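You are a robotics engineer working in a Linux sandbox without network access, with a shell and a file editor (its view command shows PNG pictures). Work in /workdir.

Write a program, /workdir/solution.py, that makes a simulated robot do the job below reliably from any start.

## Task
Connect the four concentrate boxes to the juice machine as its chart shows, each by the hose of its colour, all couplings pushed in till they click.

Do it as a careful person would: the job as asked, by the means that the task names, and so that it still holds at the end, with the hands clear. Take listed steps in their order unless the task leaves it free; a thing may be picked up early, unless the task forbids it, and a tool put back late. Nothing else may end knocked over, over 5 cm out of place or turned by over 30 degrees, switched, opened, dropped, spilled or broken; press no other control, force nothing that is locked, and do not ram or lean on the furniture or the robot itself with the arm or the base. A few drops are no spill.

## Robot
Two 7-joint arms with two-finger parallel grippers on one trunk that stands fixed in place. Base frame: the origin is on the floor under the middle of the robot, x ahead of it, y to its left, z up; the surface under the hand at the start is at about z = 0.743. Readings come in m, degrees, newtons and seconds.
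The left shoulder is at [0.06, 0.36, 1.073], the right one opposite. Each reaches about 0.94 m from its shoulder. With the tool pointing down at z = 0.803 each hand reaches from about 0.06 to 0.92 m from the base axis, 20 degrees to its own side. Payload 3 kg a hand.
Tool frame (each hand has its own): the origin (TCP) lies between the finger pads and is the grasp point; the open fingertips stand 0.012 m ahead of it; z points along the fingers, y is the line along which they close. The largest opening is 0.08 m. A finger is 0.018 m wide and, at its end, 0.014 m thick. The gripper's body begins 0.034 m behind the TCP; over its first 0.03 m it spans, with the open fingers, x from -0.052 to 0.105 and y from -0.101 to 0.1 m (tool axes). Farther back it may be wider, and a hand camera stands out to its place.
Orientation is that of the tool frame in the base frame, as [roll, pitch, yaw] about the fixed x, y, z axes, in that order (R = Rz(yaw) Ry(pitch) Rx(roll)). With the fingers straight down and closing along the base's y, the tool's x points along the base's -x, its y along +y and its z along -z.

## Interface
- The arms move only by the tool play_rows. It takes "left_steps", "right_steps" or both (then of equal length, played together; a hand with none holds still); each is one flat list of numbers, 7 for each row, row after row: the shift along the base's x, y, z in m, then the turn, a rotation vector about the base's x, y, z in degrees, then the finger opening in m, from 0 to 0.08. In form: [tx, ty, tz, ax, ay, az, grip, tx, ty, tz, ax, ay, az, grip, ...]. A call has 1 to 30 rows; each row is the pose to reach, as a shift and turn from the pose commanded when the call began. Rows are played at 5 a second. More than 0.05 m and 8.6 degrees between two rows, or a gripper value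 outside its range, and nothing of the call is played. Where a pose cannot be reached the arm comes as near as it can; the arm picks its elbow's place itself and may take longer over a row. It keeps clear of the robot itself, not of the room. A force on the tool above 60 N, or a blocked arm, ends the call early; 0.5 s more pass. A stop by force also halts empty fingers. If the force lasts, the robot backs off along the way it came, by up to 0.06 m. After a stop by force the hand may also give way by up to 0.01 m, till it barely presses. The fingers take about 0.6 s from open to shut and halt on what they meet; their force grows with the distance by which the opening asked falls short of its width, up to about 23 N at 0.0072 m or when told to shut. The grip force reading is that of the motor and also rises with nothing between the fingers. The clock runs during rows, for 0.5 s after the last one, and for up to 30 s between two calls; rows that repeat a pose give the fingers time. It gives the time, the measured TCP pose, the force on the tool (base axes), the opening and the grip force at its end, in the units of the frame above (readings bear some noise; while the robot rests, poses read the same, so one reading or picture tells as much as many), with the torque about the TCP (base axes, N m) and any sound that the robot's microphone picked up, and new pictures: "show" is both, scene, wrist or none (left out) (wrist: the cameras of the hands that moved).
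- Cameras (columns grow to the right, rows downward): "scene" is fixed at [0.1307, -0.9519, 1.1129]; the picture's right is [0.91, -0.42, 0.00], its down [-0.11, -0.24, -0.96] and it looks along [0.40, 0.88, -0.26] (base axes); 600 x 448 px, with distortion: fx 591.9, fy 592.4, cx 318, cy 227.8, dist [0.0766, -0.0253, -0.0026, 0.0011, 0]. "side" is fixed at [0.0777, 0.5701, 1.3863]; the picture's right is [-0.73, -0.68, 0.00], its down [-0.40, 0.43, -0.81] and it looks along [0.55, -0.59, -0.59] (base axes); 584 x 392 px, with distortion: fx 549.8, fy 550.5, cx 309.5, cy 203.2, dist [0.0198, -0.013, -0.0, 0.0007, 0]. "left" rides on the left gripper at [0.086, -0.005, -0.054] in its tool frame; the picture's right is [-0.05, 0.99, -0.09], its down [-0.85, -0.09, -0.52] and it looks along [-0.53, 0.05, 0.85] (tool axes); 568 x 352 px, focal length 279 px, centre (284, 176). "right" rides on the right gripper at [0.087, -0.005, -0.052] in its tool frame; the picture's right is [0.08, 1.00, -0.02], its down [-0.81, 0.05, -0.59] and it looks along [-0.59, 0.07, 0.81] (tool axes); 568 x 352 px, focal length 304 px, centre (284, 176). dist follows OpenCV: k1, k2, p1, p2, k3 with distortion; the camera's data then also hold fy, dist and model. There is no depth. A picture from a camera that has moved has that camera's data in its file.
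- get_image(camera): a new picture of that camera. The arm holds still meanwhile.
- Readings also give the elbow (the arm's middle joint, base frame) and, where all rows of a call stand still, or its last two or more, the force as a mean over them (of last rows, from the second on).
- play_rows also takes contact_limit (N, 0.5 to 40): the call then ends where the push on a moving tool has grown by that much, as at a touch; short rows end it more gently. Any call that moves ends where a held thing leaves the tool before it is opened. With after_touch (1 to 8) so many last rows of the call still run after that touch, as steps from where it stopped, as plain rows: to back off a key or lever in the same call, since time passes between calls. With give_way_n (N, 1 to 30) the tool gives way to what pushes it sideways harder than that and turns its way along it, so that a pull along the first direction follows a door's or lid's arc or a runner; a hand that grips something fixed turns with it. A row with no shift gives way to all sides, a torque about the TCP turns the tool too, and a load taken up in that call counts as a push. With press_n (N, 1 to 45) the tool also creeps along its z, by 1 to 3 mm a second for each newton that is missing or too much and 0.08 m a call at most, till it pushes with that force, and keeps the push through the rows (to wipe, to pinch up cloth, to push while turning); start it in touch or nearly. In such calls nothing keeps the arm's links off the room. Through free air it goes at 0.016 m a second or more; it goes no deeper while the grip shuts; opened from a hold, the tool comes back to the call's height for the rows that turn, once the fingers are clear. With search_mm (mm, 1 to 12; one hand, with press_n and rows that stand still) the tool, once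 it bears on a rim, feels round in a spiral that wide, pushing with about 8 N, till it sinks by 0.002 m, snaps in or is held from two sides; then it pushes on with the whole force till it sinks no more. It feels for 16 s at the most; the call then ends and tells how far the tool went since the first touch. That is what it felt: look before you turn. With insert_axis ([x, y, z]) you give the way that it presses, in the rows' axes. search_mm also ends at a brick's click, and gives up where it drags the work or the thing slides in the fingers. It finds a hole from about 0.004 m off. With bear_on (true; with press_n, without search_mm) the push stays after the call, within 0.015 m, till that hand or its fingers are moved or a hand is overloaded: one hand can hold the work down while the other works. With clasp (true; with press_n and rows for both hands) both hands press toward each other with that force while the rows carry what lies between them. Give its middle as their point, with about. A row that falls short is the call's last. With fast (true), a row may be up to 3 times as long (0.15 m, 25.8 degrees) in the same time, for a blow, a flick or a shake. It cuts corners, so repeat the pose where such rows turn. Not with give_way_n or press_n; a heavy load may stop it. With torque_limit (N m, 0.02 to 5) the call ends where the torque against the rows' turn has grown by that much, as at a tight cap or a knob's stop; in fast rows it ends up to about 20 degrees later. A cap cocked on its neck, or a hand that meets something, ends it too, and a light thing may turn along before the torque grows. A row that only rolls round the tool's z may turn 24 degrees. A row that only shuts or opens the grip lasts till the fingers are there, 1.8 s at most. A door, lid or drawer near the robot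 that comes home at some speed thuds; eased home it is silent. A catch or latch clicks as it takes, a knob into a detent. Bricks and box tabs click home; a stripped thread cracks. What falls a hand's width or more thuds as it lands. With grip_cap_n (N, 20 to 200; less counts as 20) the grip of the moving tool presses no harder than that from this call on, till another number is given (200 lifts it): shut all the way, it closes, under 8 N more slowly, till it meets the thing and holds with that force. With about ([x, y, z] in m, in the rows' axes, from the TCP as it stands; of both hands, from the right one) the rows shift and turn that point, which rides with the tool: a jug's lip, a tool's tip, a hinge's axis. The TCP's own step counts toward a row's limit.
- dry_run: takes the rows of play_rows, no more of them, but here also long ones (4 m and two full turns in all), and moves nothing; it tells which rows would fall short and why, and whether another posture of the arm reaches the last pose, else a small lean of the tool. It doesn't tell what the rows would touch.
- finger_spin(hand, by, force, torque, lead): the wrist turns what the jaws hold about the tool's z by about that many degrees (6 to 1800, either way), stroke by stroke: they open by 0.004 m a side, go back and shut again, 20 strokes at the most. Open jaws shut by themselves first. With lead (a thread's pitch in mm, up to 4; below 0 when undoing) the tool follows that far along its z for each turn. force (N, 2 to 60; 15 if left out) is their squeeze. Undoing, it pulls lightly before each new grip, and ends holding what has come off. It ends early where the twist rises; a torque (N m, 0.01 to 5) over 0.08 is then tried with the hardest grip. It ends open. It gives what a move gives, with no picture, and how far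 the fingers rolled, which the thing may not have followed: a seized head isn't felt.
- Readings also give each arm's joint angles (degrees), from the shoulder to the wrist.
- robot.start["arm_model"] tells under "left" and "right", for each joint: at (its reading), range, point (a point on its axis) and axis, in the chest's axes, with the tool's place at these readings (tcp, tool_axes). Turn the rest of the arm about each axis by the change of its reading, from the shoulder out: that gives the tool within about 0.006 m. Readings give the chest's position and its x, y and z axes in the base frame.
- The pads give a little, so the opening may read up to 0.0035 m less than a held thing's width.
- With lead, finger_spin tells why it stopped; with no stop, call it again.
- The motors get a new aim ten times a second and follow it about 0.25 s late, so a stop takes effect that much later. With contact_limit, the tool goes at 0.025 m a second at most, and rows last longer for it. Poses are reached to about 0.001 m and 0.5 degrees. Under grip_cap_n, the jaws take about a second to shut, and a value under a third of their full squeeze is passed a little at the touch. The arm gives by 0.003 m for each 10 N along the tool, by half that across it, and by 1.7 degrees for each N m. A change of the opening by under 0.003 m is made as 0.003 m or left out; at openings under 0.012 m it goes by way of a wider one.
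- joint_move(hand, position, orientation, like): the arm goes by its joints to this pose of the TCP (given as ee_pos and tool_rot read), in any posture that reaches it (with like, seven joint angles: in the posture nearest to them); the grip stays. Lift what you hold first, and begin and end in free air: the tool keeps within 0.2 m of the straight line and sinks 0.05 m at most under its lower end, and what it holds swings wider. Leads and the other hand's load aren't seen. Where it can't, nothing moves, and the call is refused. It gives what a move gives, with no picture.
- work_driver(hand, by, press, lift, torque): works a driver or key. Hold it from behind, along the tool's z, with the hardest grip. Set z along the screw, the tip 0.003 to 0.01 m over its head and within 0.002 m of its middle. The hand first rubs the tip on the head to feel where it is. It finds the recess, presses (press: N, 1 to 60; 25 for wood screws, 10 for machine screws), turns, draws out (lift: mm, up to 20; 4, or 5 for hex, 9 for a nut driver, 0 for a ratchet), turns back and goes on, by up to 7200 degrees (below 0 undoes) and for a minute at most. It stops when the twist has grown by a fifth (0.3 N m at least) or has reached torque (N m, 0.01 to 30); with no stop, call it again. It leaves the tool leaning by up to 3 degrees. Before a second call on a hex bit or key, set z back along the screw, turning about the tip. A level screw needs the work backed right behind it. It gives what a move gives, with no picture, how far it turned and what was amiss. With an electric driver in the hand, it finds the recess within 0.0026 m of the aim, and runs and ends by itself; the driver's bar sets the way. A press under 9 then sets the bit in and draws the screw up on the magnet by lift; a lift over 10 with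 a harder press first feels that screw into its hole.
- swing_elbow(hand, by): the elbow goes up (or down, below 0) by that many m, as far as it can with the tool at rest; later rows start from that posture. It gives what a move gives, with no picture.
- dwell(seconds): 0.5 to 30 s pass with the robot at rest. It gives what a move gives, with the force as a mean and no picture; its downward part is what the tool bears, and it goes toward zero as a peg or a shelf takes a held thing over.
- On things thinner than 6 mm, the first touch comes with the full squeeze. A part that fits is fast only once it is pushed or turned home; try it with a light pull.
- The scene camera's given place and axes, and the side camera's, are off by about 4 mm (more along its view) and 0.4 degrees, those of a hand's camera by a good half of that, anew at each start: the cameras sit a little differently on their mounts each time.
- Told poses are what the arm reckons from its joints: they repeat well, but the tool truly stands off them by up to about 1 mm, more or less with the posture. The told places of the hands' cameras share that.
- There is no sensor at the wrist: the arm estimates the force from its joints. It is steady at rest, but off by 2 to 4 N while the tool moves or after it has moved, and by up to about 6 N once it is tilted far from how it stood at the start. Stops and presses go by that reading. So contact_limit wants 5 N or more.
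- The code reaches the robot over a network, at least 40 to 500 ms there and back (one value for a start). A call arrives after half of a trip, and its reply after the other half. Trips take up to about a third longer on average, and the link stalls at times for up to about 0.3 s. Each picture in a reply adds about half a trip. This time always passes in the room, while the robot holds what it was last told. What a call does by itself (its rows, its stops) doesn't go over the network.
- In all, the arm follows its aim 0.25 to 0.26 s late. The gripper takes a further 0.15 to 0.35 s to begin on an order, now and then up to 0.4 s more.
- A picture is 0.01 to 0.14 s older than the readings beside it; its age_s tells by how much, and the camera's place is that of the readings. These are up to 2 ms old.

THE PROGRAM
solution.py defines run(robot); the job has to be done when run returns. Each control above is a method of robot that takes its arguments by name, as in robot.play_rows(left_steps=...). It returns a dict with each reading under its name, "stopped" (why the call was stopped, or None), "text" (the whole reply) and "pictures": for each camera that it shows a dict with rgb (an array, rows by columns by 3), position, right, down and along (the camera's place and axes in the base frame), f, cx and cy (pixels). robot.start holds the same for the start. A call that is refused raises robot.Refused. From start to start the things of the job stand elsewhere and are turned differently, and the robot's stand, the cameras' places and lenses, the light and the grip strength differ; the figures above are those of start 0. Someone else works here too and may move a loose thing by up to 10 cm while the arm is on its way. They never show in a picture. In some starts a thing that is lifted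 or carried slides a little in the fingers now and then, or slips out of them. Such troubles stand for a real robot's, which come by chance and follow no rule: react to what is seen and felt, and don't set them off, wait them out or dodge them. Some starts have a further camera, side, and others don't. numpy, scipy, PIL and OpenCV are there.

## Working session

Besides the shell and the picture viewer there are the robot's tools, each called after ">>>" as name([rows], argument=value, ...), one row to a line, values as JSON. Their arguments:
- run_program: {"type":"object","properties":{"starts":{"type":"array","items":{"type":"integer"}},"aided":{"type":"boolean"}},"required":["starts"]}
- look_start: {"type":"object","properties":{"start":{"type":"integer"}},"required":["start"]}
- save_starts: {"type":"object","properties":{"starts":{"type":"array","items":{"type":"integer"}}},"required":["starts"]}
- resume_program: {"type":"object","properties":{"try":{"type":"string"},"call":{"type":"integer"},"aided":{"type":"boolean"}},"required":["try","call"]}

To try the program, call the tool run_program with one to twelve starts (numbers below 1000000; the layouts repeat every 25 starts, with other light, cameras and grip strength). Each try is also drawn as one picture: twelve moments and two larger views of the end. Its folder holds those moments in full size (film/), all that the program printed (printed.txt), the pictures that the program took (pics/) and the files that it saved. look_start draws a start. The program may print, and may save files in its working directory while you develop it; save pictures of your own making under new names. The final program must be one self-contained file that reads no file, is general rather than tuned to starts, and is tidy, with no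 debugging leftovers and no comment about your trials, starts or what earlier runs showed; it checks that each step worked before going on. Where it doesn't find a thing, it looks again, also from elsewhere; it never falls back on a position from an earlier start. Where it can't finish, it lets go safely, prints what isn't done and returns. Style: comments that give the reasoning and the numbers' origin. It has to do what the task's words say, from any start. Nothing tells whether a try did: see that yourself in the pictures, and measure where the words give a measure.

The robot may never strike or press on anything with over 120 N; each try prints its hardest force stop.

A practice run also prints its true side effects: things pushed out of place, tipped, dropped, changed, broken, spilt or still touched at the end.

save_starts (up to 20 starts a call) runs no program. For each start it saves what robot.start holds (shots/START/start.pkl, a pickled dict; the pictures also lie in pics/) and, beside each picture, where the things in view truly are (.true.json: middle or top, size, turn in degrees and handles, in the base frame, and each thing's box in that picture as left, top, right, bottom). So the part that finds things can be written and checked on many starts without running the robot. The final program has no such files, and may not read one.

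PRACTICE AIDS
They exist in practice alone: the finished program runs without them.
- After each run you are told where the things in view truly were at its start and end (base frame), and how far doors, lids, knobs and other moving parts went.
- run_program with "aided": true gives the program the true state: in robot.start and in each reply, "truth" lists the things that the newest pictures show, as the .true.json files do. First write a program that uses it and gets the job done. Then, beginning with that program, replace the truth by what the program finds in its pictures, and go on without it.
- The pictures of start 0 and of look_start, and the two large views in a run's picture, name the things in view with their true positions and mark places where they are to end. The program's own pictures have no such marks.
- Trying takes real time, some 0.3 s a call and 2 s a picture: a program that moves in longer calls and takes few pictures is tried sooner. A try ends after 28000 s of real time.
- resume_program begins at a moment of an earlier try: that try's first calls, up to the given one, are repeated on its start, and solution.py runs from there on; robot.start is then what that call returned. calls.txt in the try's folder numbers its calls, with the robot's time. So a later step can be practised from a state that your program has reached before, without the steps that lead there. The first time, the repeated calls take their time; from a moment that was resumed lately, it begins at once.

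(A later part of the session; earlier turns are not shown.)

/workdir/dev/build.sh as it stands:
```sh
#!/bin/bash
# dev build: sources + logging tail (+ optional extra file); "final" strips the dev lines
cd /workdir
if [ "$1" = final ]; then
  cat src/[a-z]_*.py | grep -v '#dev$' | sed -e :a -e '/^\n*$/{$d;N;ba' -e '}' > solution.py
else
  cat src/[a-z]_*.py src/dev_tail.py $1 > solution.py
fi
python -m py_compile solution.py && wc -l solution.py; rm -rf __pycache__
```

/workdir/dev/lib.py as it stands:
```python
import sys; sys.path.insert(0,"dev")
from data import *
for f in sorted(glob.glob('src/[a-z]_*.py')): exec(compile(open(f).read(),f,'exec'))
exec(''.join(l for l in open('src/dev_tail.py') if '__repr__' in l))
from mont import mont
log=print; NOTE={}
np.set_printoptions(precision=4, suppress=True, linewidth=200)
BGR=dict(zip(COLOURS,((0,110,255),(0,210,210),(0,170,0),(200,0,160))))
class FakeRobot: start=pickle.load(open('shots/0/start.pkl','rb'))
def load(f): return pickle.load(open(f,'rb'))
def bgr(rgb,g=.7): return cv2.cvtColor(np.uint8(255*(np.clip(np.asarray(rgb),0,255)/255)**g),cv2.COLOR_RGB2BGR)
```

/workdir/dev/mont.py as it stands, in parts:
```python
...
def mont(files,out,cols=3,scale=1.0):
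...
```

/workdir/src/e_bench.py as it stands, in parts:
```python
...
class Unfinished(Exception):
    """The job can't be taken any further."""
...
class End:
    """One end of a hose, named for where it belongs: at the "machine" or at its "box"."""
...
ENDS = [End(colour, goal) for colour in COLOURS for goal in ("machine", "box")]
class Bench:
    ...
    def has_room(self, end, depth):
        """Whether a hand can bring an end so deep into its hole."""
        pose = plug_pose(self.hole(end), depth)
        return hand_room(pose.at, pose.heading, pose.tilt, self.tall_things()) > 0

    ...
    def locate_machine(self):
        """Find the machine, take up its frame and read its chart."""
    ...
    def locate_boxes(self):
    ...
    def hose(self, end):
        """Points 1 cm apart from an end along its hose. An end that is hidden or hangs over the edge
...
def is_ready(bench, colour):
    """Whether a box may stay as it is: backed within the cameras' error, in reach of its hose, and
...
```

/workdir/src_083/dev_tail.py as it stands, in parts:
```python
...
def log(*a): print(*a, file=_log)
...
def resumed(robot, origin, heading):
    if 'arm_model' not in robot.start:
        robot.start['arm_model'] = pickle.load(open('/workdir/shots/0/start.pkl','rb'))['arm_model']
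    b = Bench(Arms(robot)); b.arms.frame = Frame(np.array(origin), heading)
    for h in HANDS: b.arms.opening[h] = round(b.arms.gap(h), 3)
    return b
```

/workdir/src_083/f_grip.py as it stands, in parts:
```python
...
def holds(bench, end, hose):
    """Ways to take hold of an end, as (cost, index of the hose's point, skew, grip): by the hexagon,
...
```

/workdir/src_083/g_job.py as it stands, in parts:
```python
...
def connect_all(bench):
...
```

View /workdir/view/a.png

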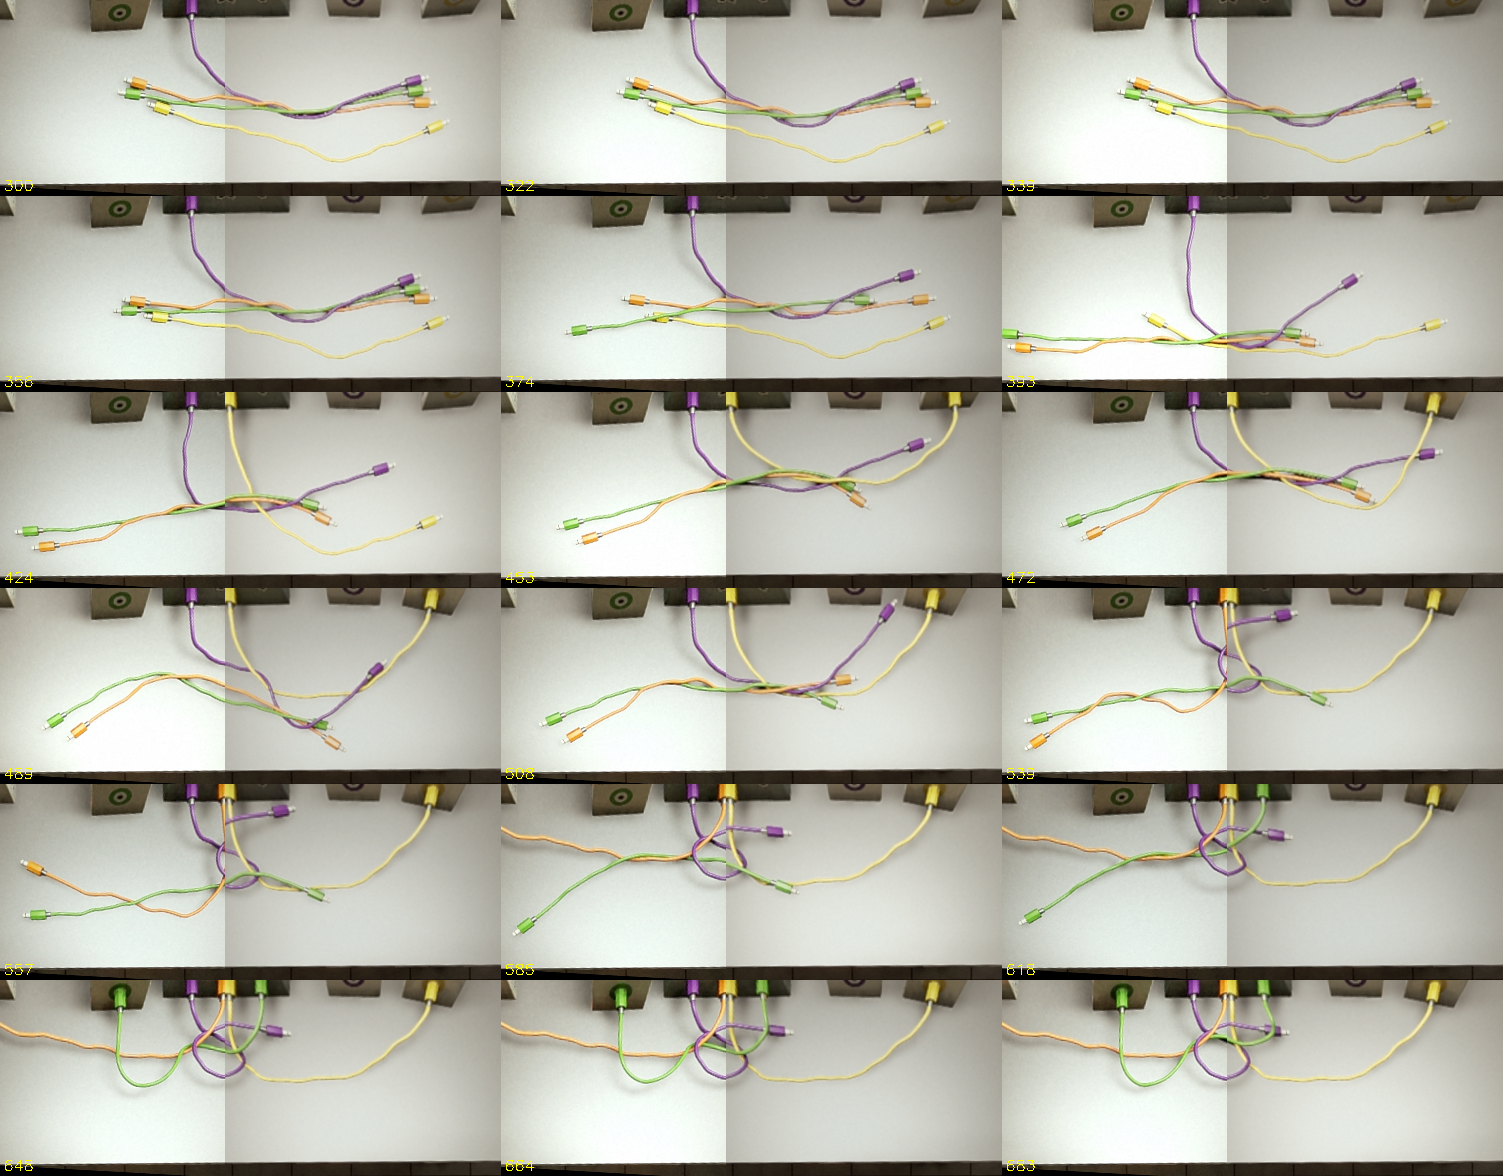

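```bash
cd /workdir && cat > dev/x.py <<'E'
def run(robot):
    b = resumed(robot, [0, 0, 0], 0.0); a = b.arms
    b.locate_machine()
    global next_move, feel_table, back_boxes
    old, n = next_move, [0]
    def next_move(bench):
        n[0] += 1
        r = old(bench)
        e = End('purple', 'box')
        log('state', bench.has_room(e, 0.004), is_ready(bench, 'purple'), e in bench.loose, len(list(holds(bench, e, bench.hose(e)))))
        if n[0] > 3:
            log('NEXT', *r); raise Unfinished('enough')
        return r
    b.clicked = set(ENDS) - {End('purple', 'box')}
    b.toil[End('purple', 'box')] = 8
    back_boxes = lambda bench, tried: bench.locate_boxes()
    try:
        connect_all(b)
    except Unfinished as e:
        print(e)
E
dev/build.sh dev/x.py
```

```text
1899 solution.py
```

>>> resume_program(try="084_start2150", call=658)

```text
start 2150: the program ran to its end; ended at 2295 s after 54 calls; force stops 0; side effects: none; picture: runs/085_start2150/film.png
truly, at the start (base frame, m): orange hose middle [0.599, -0.037, 0.75]; orange coupling middle [0.556, 0.245, 0.752], turned -11.0 degrees; orange coupling middle [0.663, -0.317, 0.752], turned 150.0 degrees; green hose middle [0.581, -0.024, 0.75]; green coupling middle [0.525, 0.256, 0.752], turned 176.0 degrees; green coupling middle [0.678, -0.29, 0.753], turned -64.0 degrees; purple hose middle [0.574, -0.129, 0.747]; purple coupling middle [0.569, 0.156, 0.752], turned 159.0 degrees; purple coupling middle [0.591, -0.412, 0.752], turned -180.0 degrees; yellow hose middle [0.499, -0.23, 0.747]; yellow coupling middle [0.53, 0.052, 0.752], turned 149.0 degrees; yellow coupling middle [0.534, -0.504, 0.752], turned -166.0 degrees; apple concentrate box middle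 [0.732, 0.131, 0.838], turned -83.0 degrees; orange concentrate box middle [0.746, 0.329, 0.838], turned -46.0 degrees; grape concentrate box middle [0.778, -0.325, 0.838], turned -93.0 degrees
truly, at the end (base frame, m): orange hose middle [0.611, 0.147, 0.772]; orange coupling middle [0.675, 0.388, 0.793], turned -25.0 degrees; orange coupling middle [0.71, -0.056, 0.793], turned -53.0 degrees; green hose middle [0.603, -0.019, 0.777]; green coupling middle [0.672, 0.129, 0.793], turned -85.0 degrees; green coupling middle [0.72, -0.173, 0.792], turned -84.0 degrees; purple hose middle [0.615, -0.076, 0.773]; purple coupling middle [0.706, 0.001, 0.792], turned 13.0 degrees; purple coupling middle [0.658, -0.184, 0.757], turned 147.0 degrees; yellow hose middle [0.613, -0.278, 0.762]; yellow coupling middle [0.715, -0.114, 0.792], turned 11.0 degrees; yellow coupling middle [0.731, -0.483, 0.793], turned -147.0 degrees
enough
```

```bash
cd /workdir && cp final_083.py solution.py; d=$(ls -d runs/08[5-9]_start2150 | tail -1); echo $d; grep -vE "^ +c[0-9]+ " $d/log.txt | cut -c1-200 | head -60
```

```text
runs/085_start2150
offset -0.0009999999999999948 0.67229515
offset -0.0027499999999999964 0.39132828
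machine Frame(origin=array([ 0.7306, -0.0842,  0.7455]), heading=np.float64(5.0))
ports {'orange': np.int64(1), 'yellow': np.int64(2), 'green': np.int64(3), 'purple': np.int64(0)}
boxes 0.91 h81 0.075 0.471 -2 | 0.91 h135 0.052 0.220 2 | 0.96 h330 0.076 -0.260 -2 | 0.92 h101 0.064 -0.420 -12
  filled 1.00* 0.93* 1.00* 1.00* 1.00* 0.93* 1.00* 0.00
couplings purple ['0.51 -0.074 -0.046 90', '0.50 -0.070 0.004 105', '0.49 -0.064 0.048 -150']
table True -0.0024000000000000583 0.7431
  rake 5.47 right (-0.072 -0.339 0.0159 h0 t25) rake -> (-0.182 -0.339 0.0159 h0 t25)
state True True False 0
NEXT purple/box right (-0.072 -0.339 0.0159 h0 t25) rake -> (-0.182 -0.339 0.0159 h0 t25)
  rake 3.48 right (-0.127 -0.388 0.0148 h0 t12) rake -> (-0.177 -0.388 0.0148 h0 t12)
GRIP right (-0.127 -0.388 0.0148 h0 t12) rake -> (-0.177 -0.388 0.0148 h0 t12)
  filled 0.96* 0.78* 1.00* 1.00* 1.00* 0.79* 0.99* 0.00
couplings purple ['0.53 -0.068 0.002 105', '0.48 -0.074 -0.090 90', '0.47 -0.064 0.046 -150']
  rake 6.13 right (-0.080 -0.330 0.0159 h0 t25) rake -> (-0.180 -0.330 0.0159 h0 t25)
state True True False 0
NEXT purple/box right (-0.080 -0.330 0.0159 h0 t25) rake -> (-0.180 -0.330 0.0159 h0 t25)
  rake 4.68 right (-0.104 -0.398 0.0159 h0 t25) rake -> (-0.184 -0.398 0.0159 h0 t25)
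GRIP right (-0.104 -0.398 0.0159 h0 t25) rake -> (-0.184 -0.398 0.0159 h0 t25)
  filled 1.00* 0.79* 1.00* 0.99* 1.00* 0.81* 0.98* 0.00
couplings purple ['0.53 -0.068 0.000 105', '0.49 -0.068 0.040 105', '0.48 -0.060 -0.046 75']
state True True False 0
NEXT None None
boxes 0.91 h81 0.078 0.472 -2 | 0.91 h135 0.054 0.219 2 | 0.95 h330 0.079 -0.260 -2 | 0.91 h101 0.068 -0.422 -12
  filled 1.00* 0.82* 1.00* 1.00* 1.00* 0.94* 1.00* 0.00
couplings purple ['0.53 -0.068 -0.002 105', '0.51 -0.072 -0.048 90', '0.48 -0.064 0.044 -150']
state True True False 0
NEXT None None
```

```bash
cd /workdir && cmp solution.py runs/084_start2154/solution.py && echo "solution.py = the tested file"; awk 'length>120' solution.py | wc -l; grep -nE "#dev|NOTE|pickle|[^_]open\(|start [0-9]|trial|earlier run" solution.py; grep -n "print(" solution.py; wc -c runs/084_*/printed.txt; python - <<'E'
import sys; sys.path.insert(0,'dev')
from lib import *
ims=[]
for d in sorted(glob.glob('runs/084_start*')):
    if d.endswith('2150'): continue
    fs=sorted(glob.glob(d+'/pics/*_left.png'))[-1], sorted(glob.glob(d+'/pics/*_right.png'))[-1]
    im=np.hstack([cv2.imread(fs[0])[::-1,::-1][90:290,60:560], cv2.imread(fs[1])[::-1,::-1][90:290,10:510]]).copy()
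    cv2.putText(im,d[-4:],(3,195),0,.6,(0,0,255),2); ims.append(im)
mont(ims,'view/a.png',2,.9)
E
```

```text
solution.py = the tested file
0
1797:        print(f"Stopped: {reason}.")
1802:            print(f"Not done: the {end.colour} hose isn't connected to the {end.goal}.")
  0 runs/084_start2143/printed.txt
  0 runs/084_start2144/printed.txt
  0 runs/084_start2145/printed.txt
  0 runs/084_start2146/printed.txt
  0 runs/084_start2147/printed.txt
  0 runs/084_start2149/printed.txt
109 runs/084_start2150/printed.txt
  0 runs/084_start2151/printed.txt
  0 runs/084_start2152/printed.txt
  0 runs/084_start2153/printed.txt
  0 runs/084_start2154/printed.txt
109 total
```

View /workdir/view/a.png

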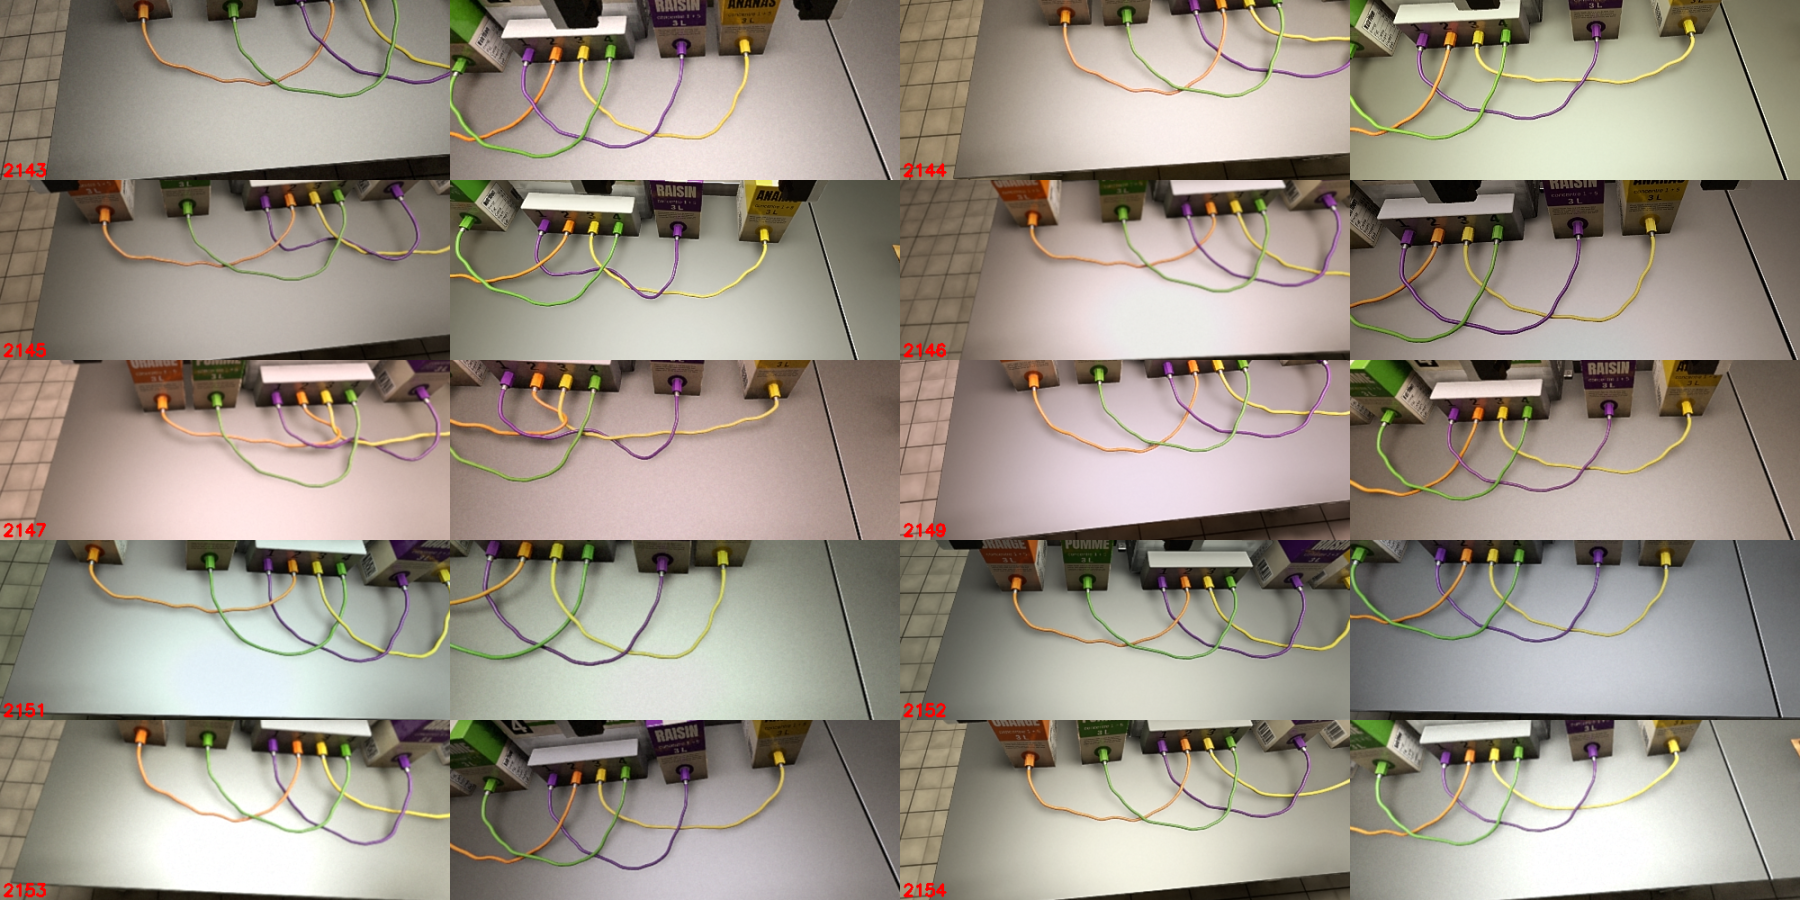

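View /workdir/runs/084_start2154/film.png

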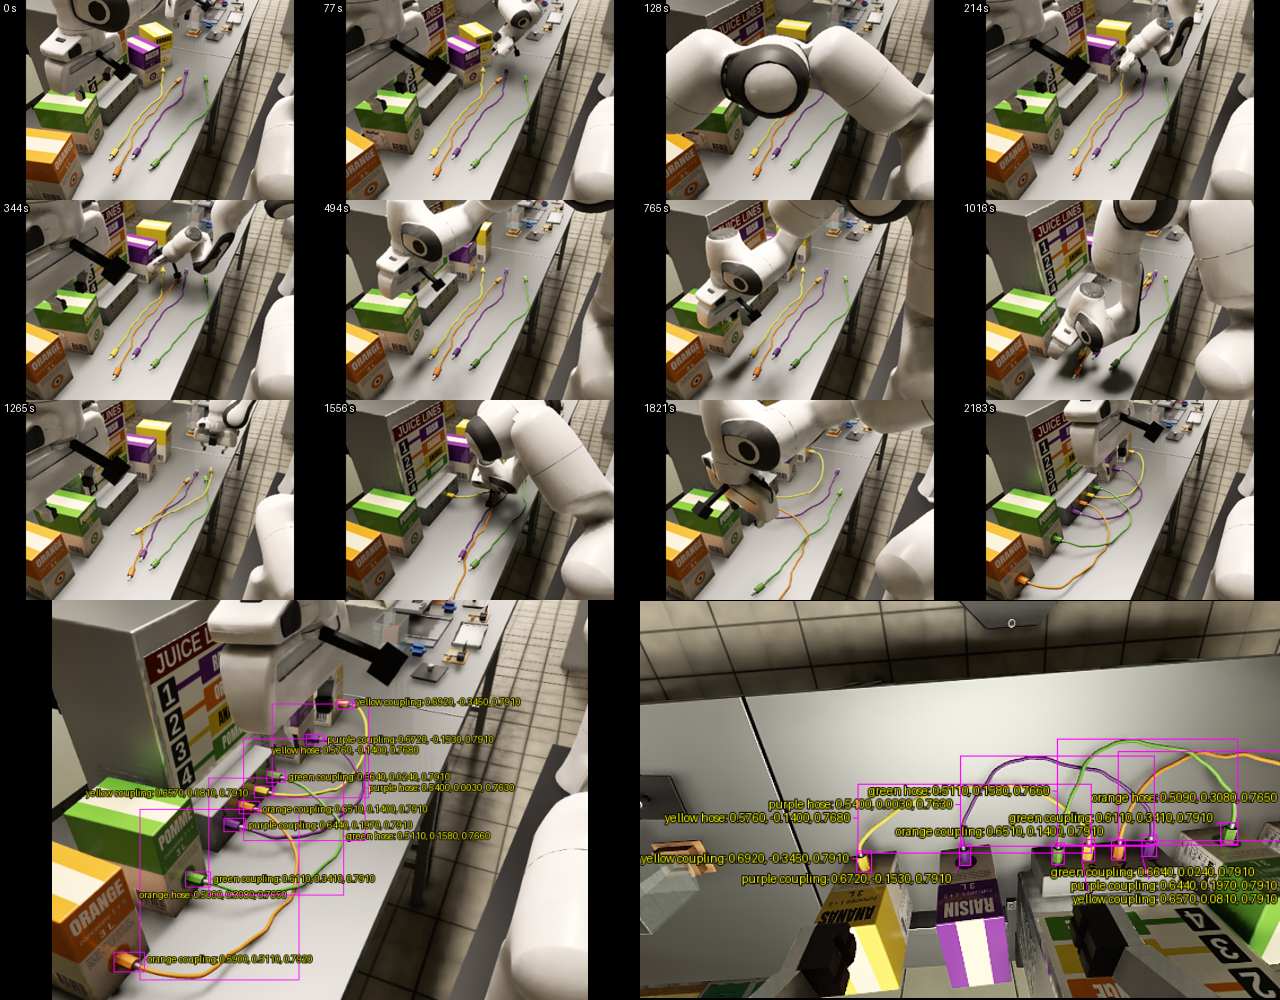

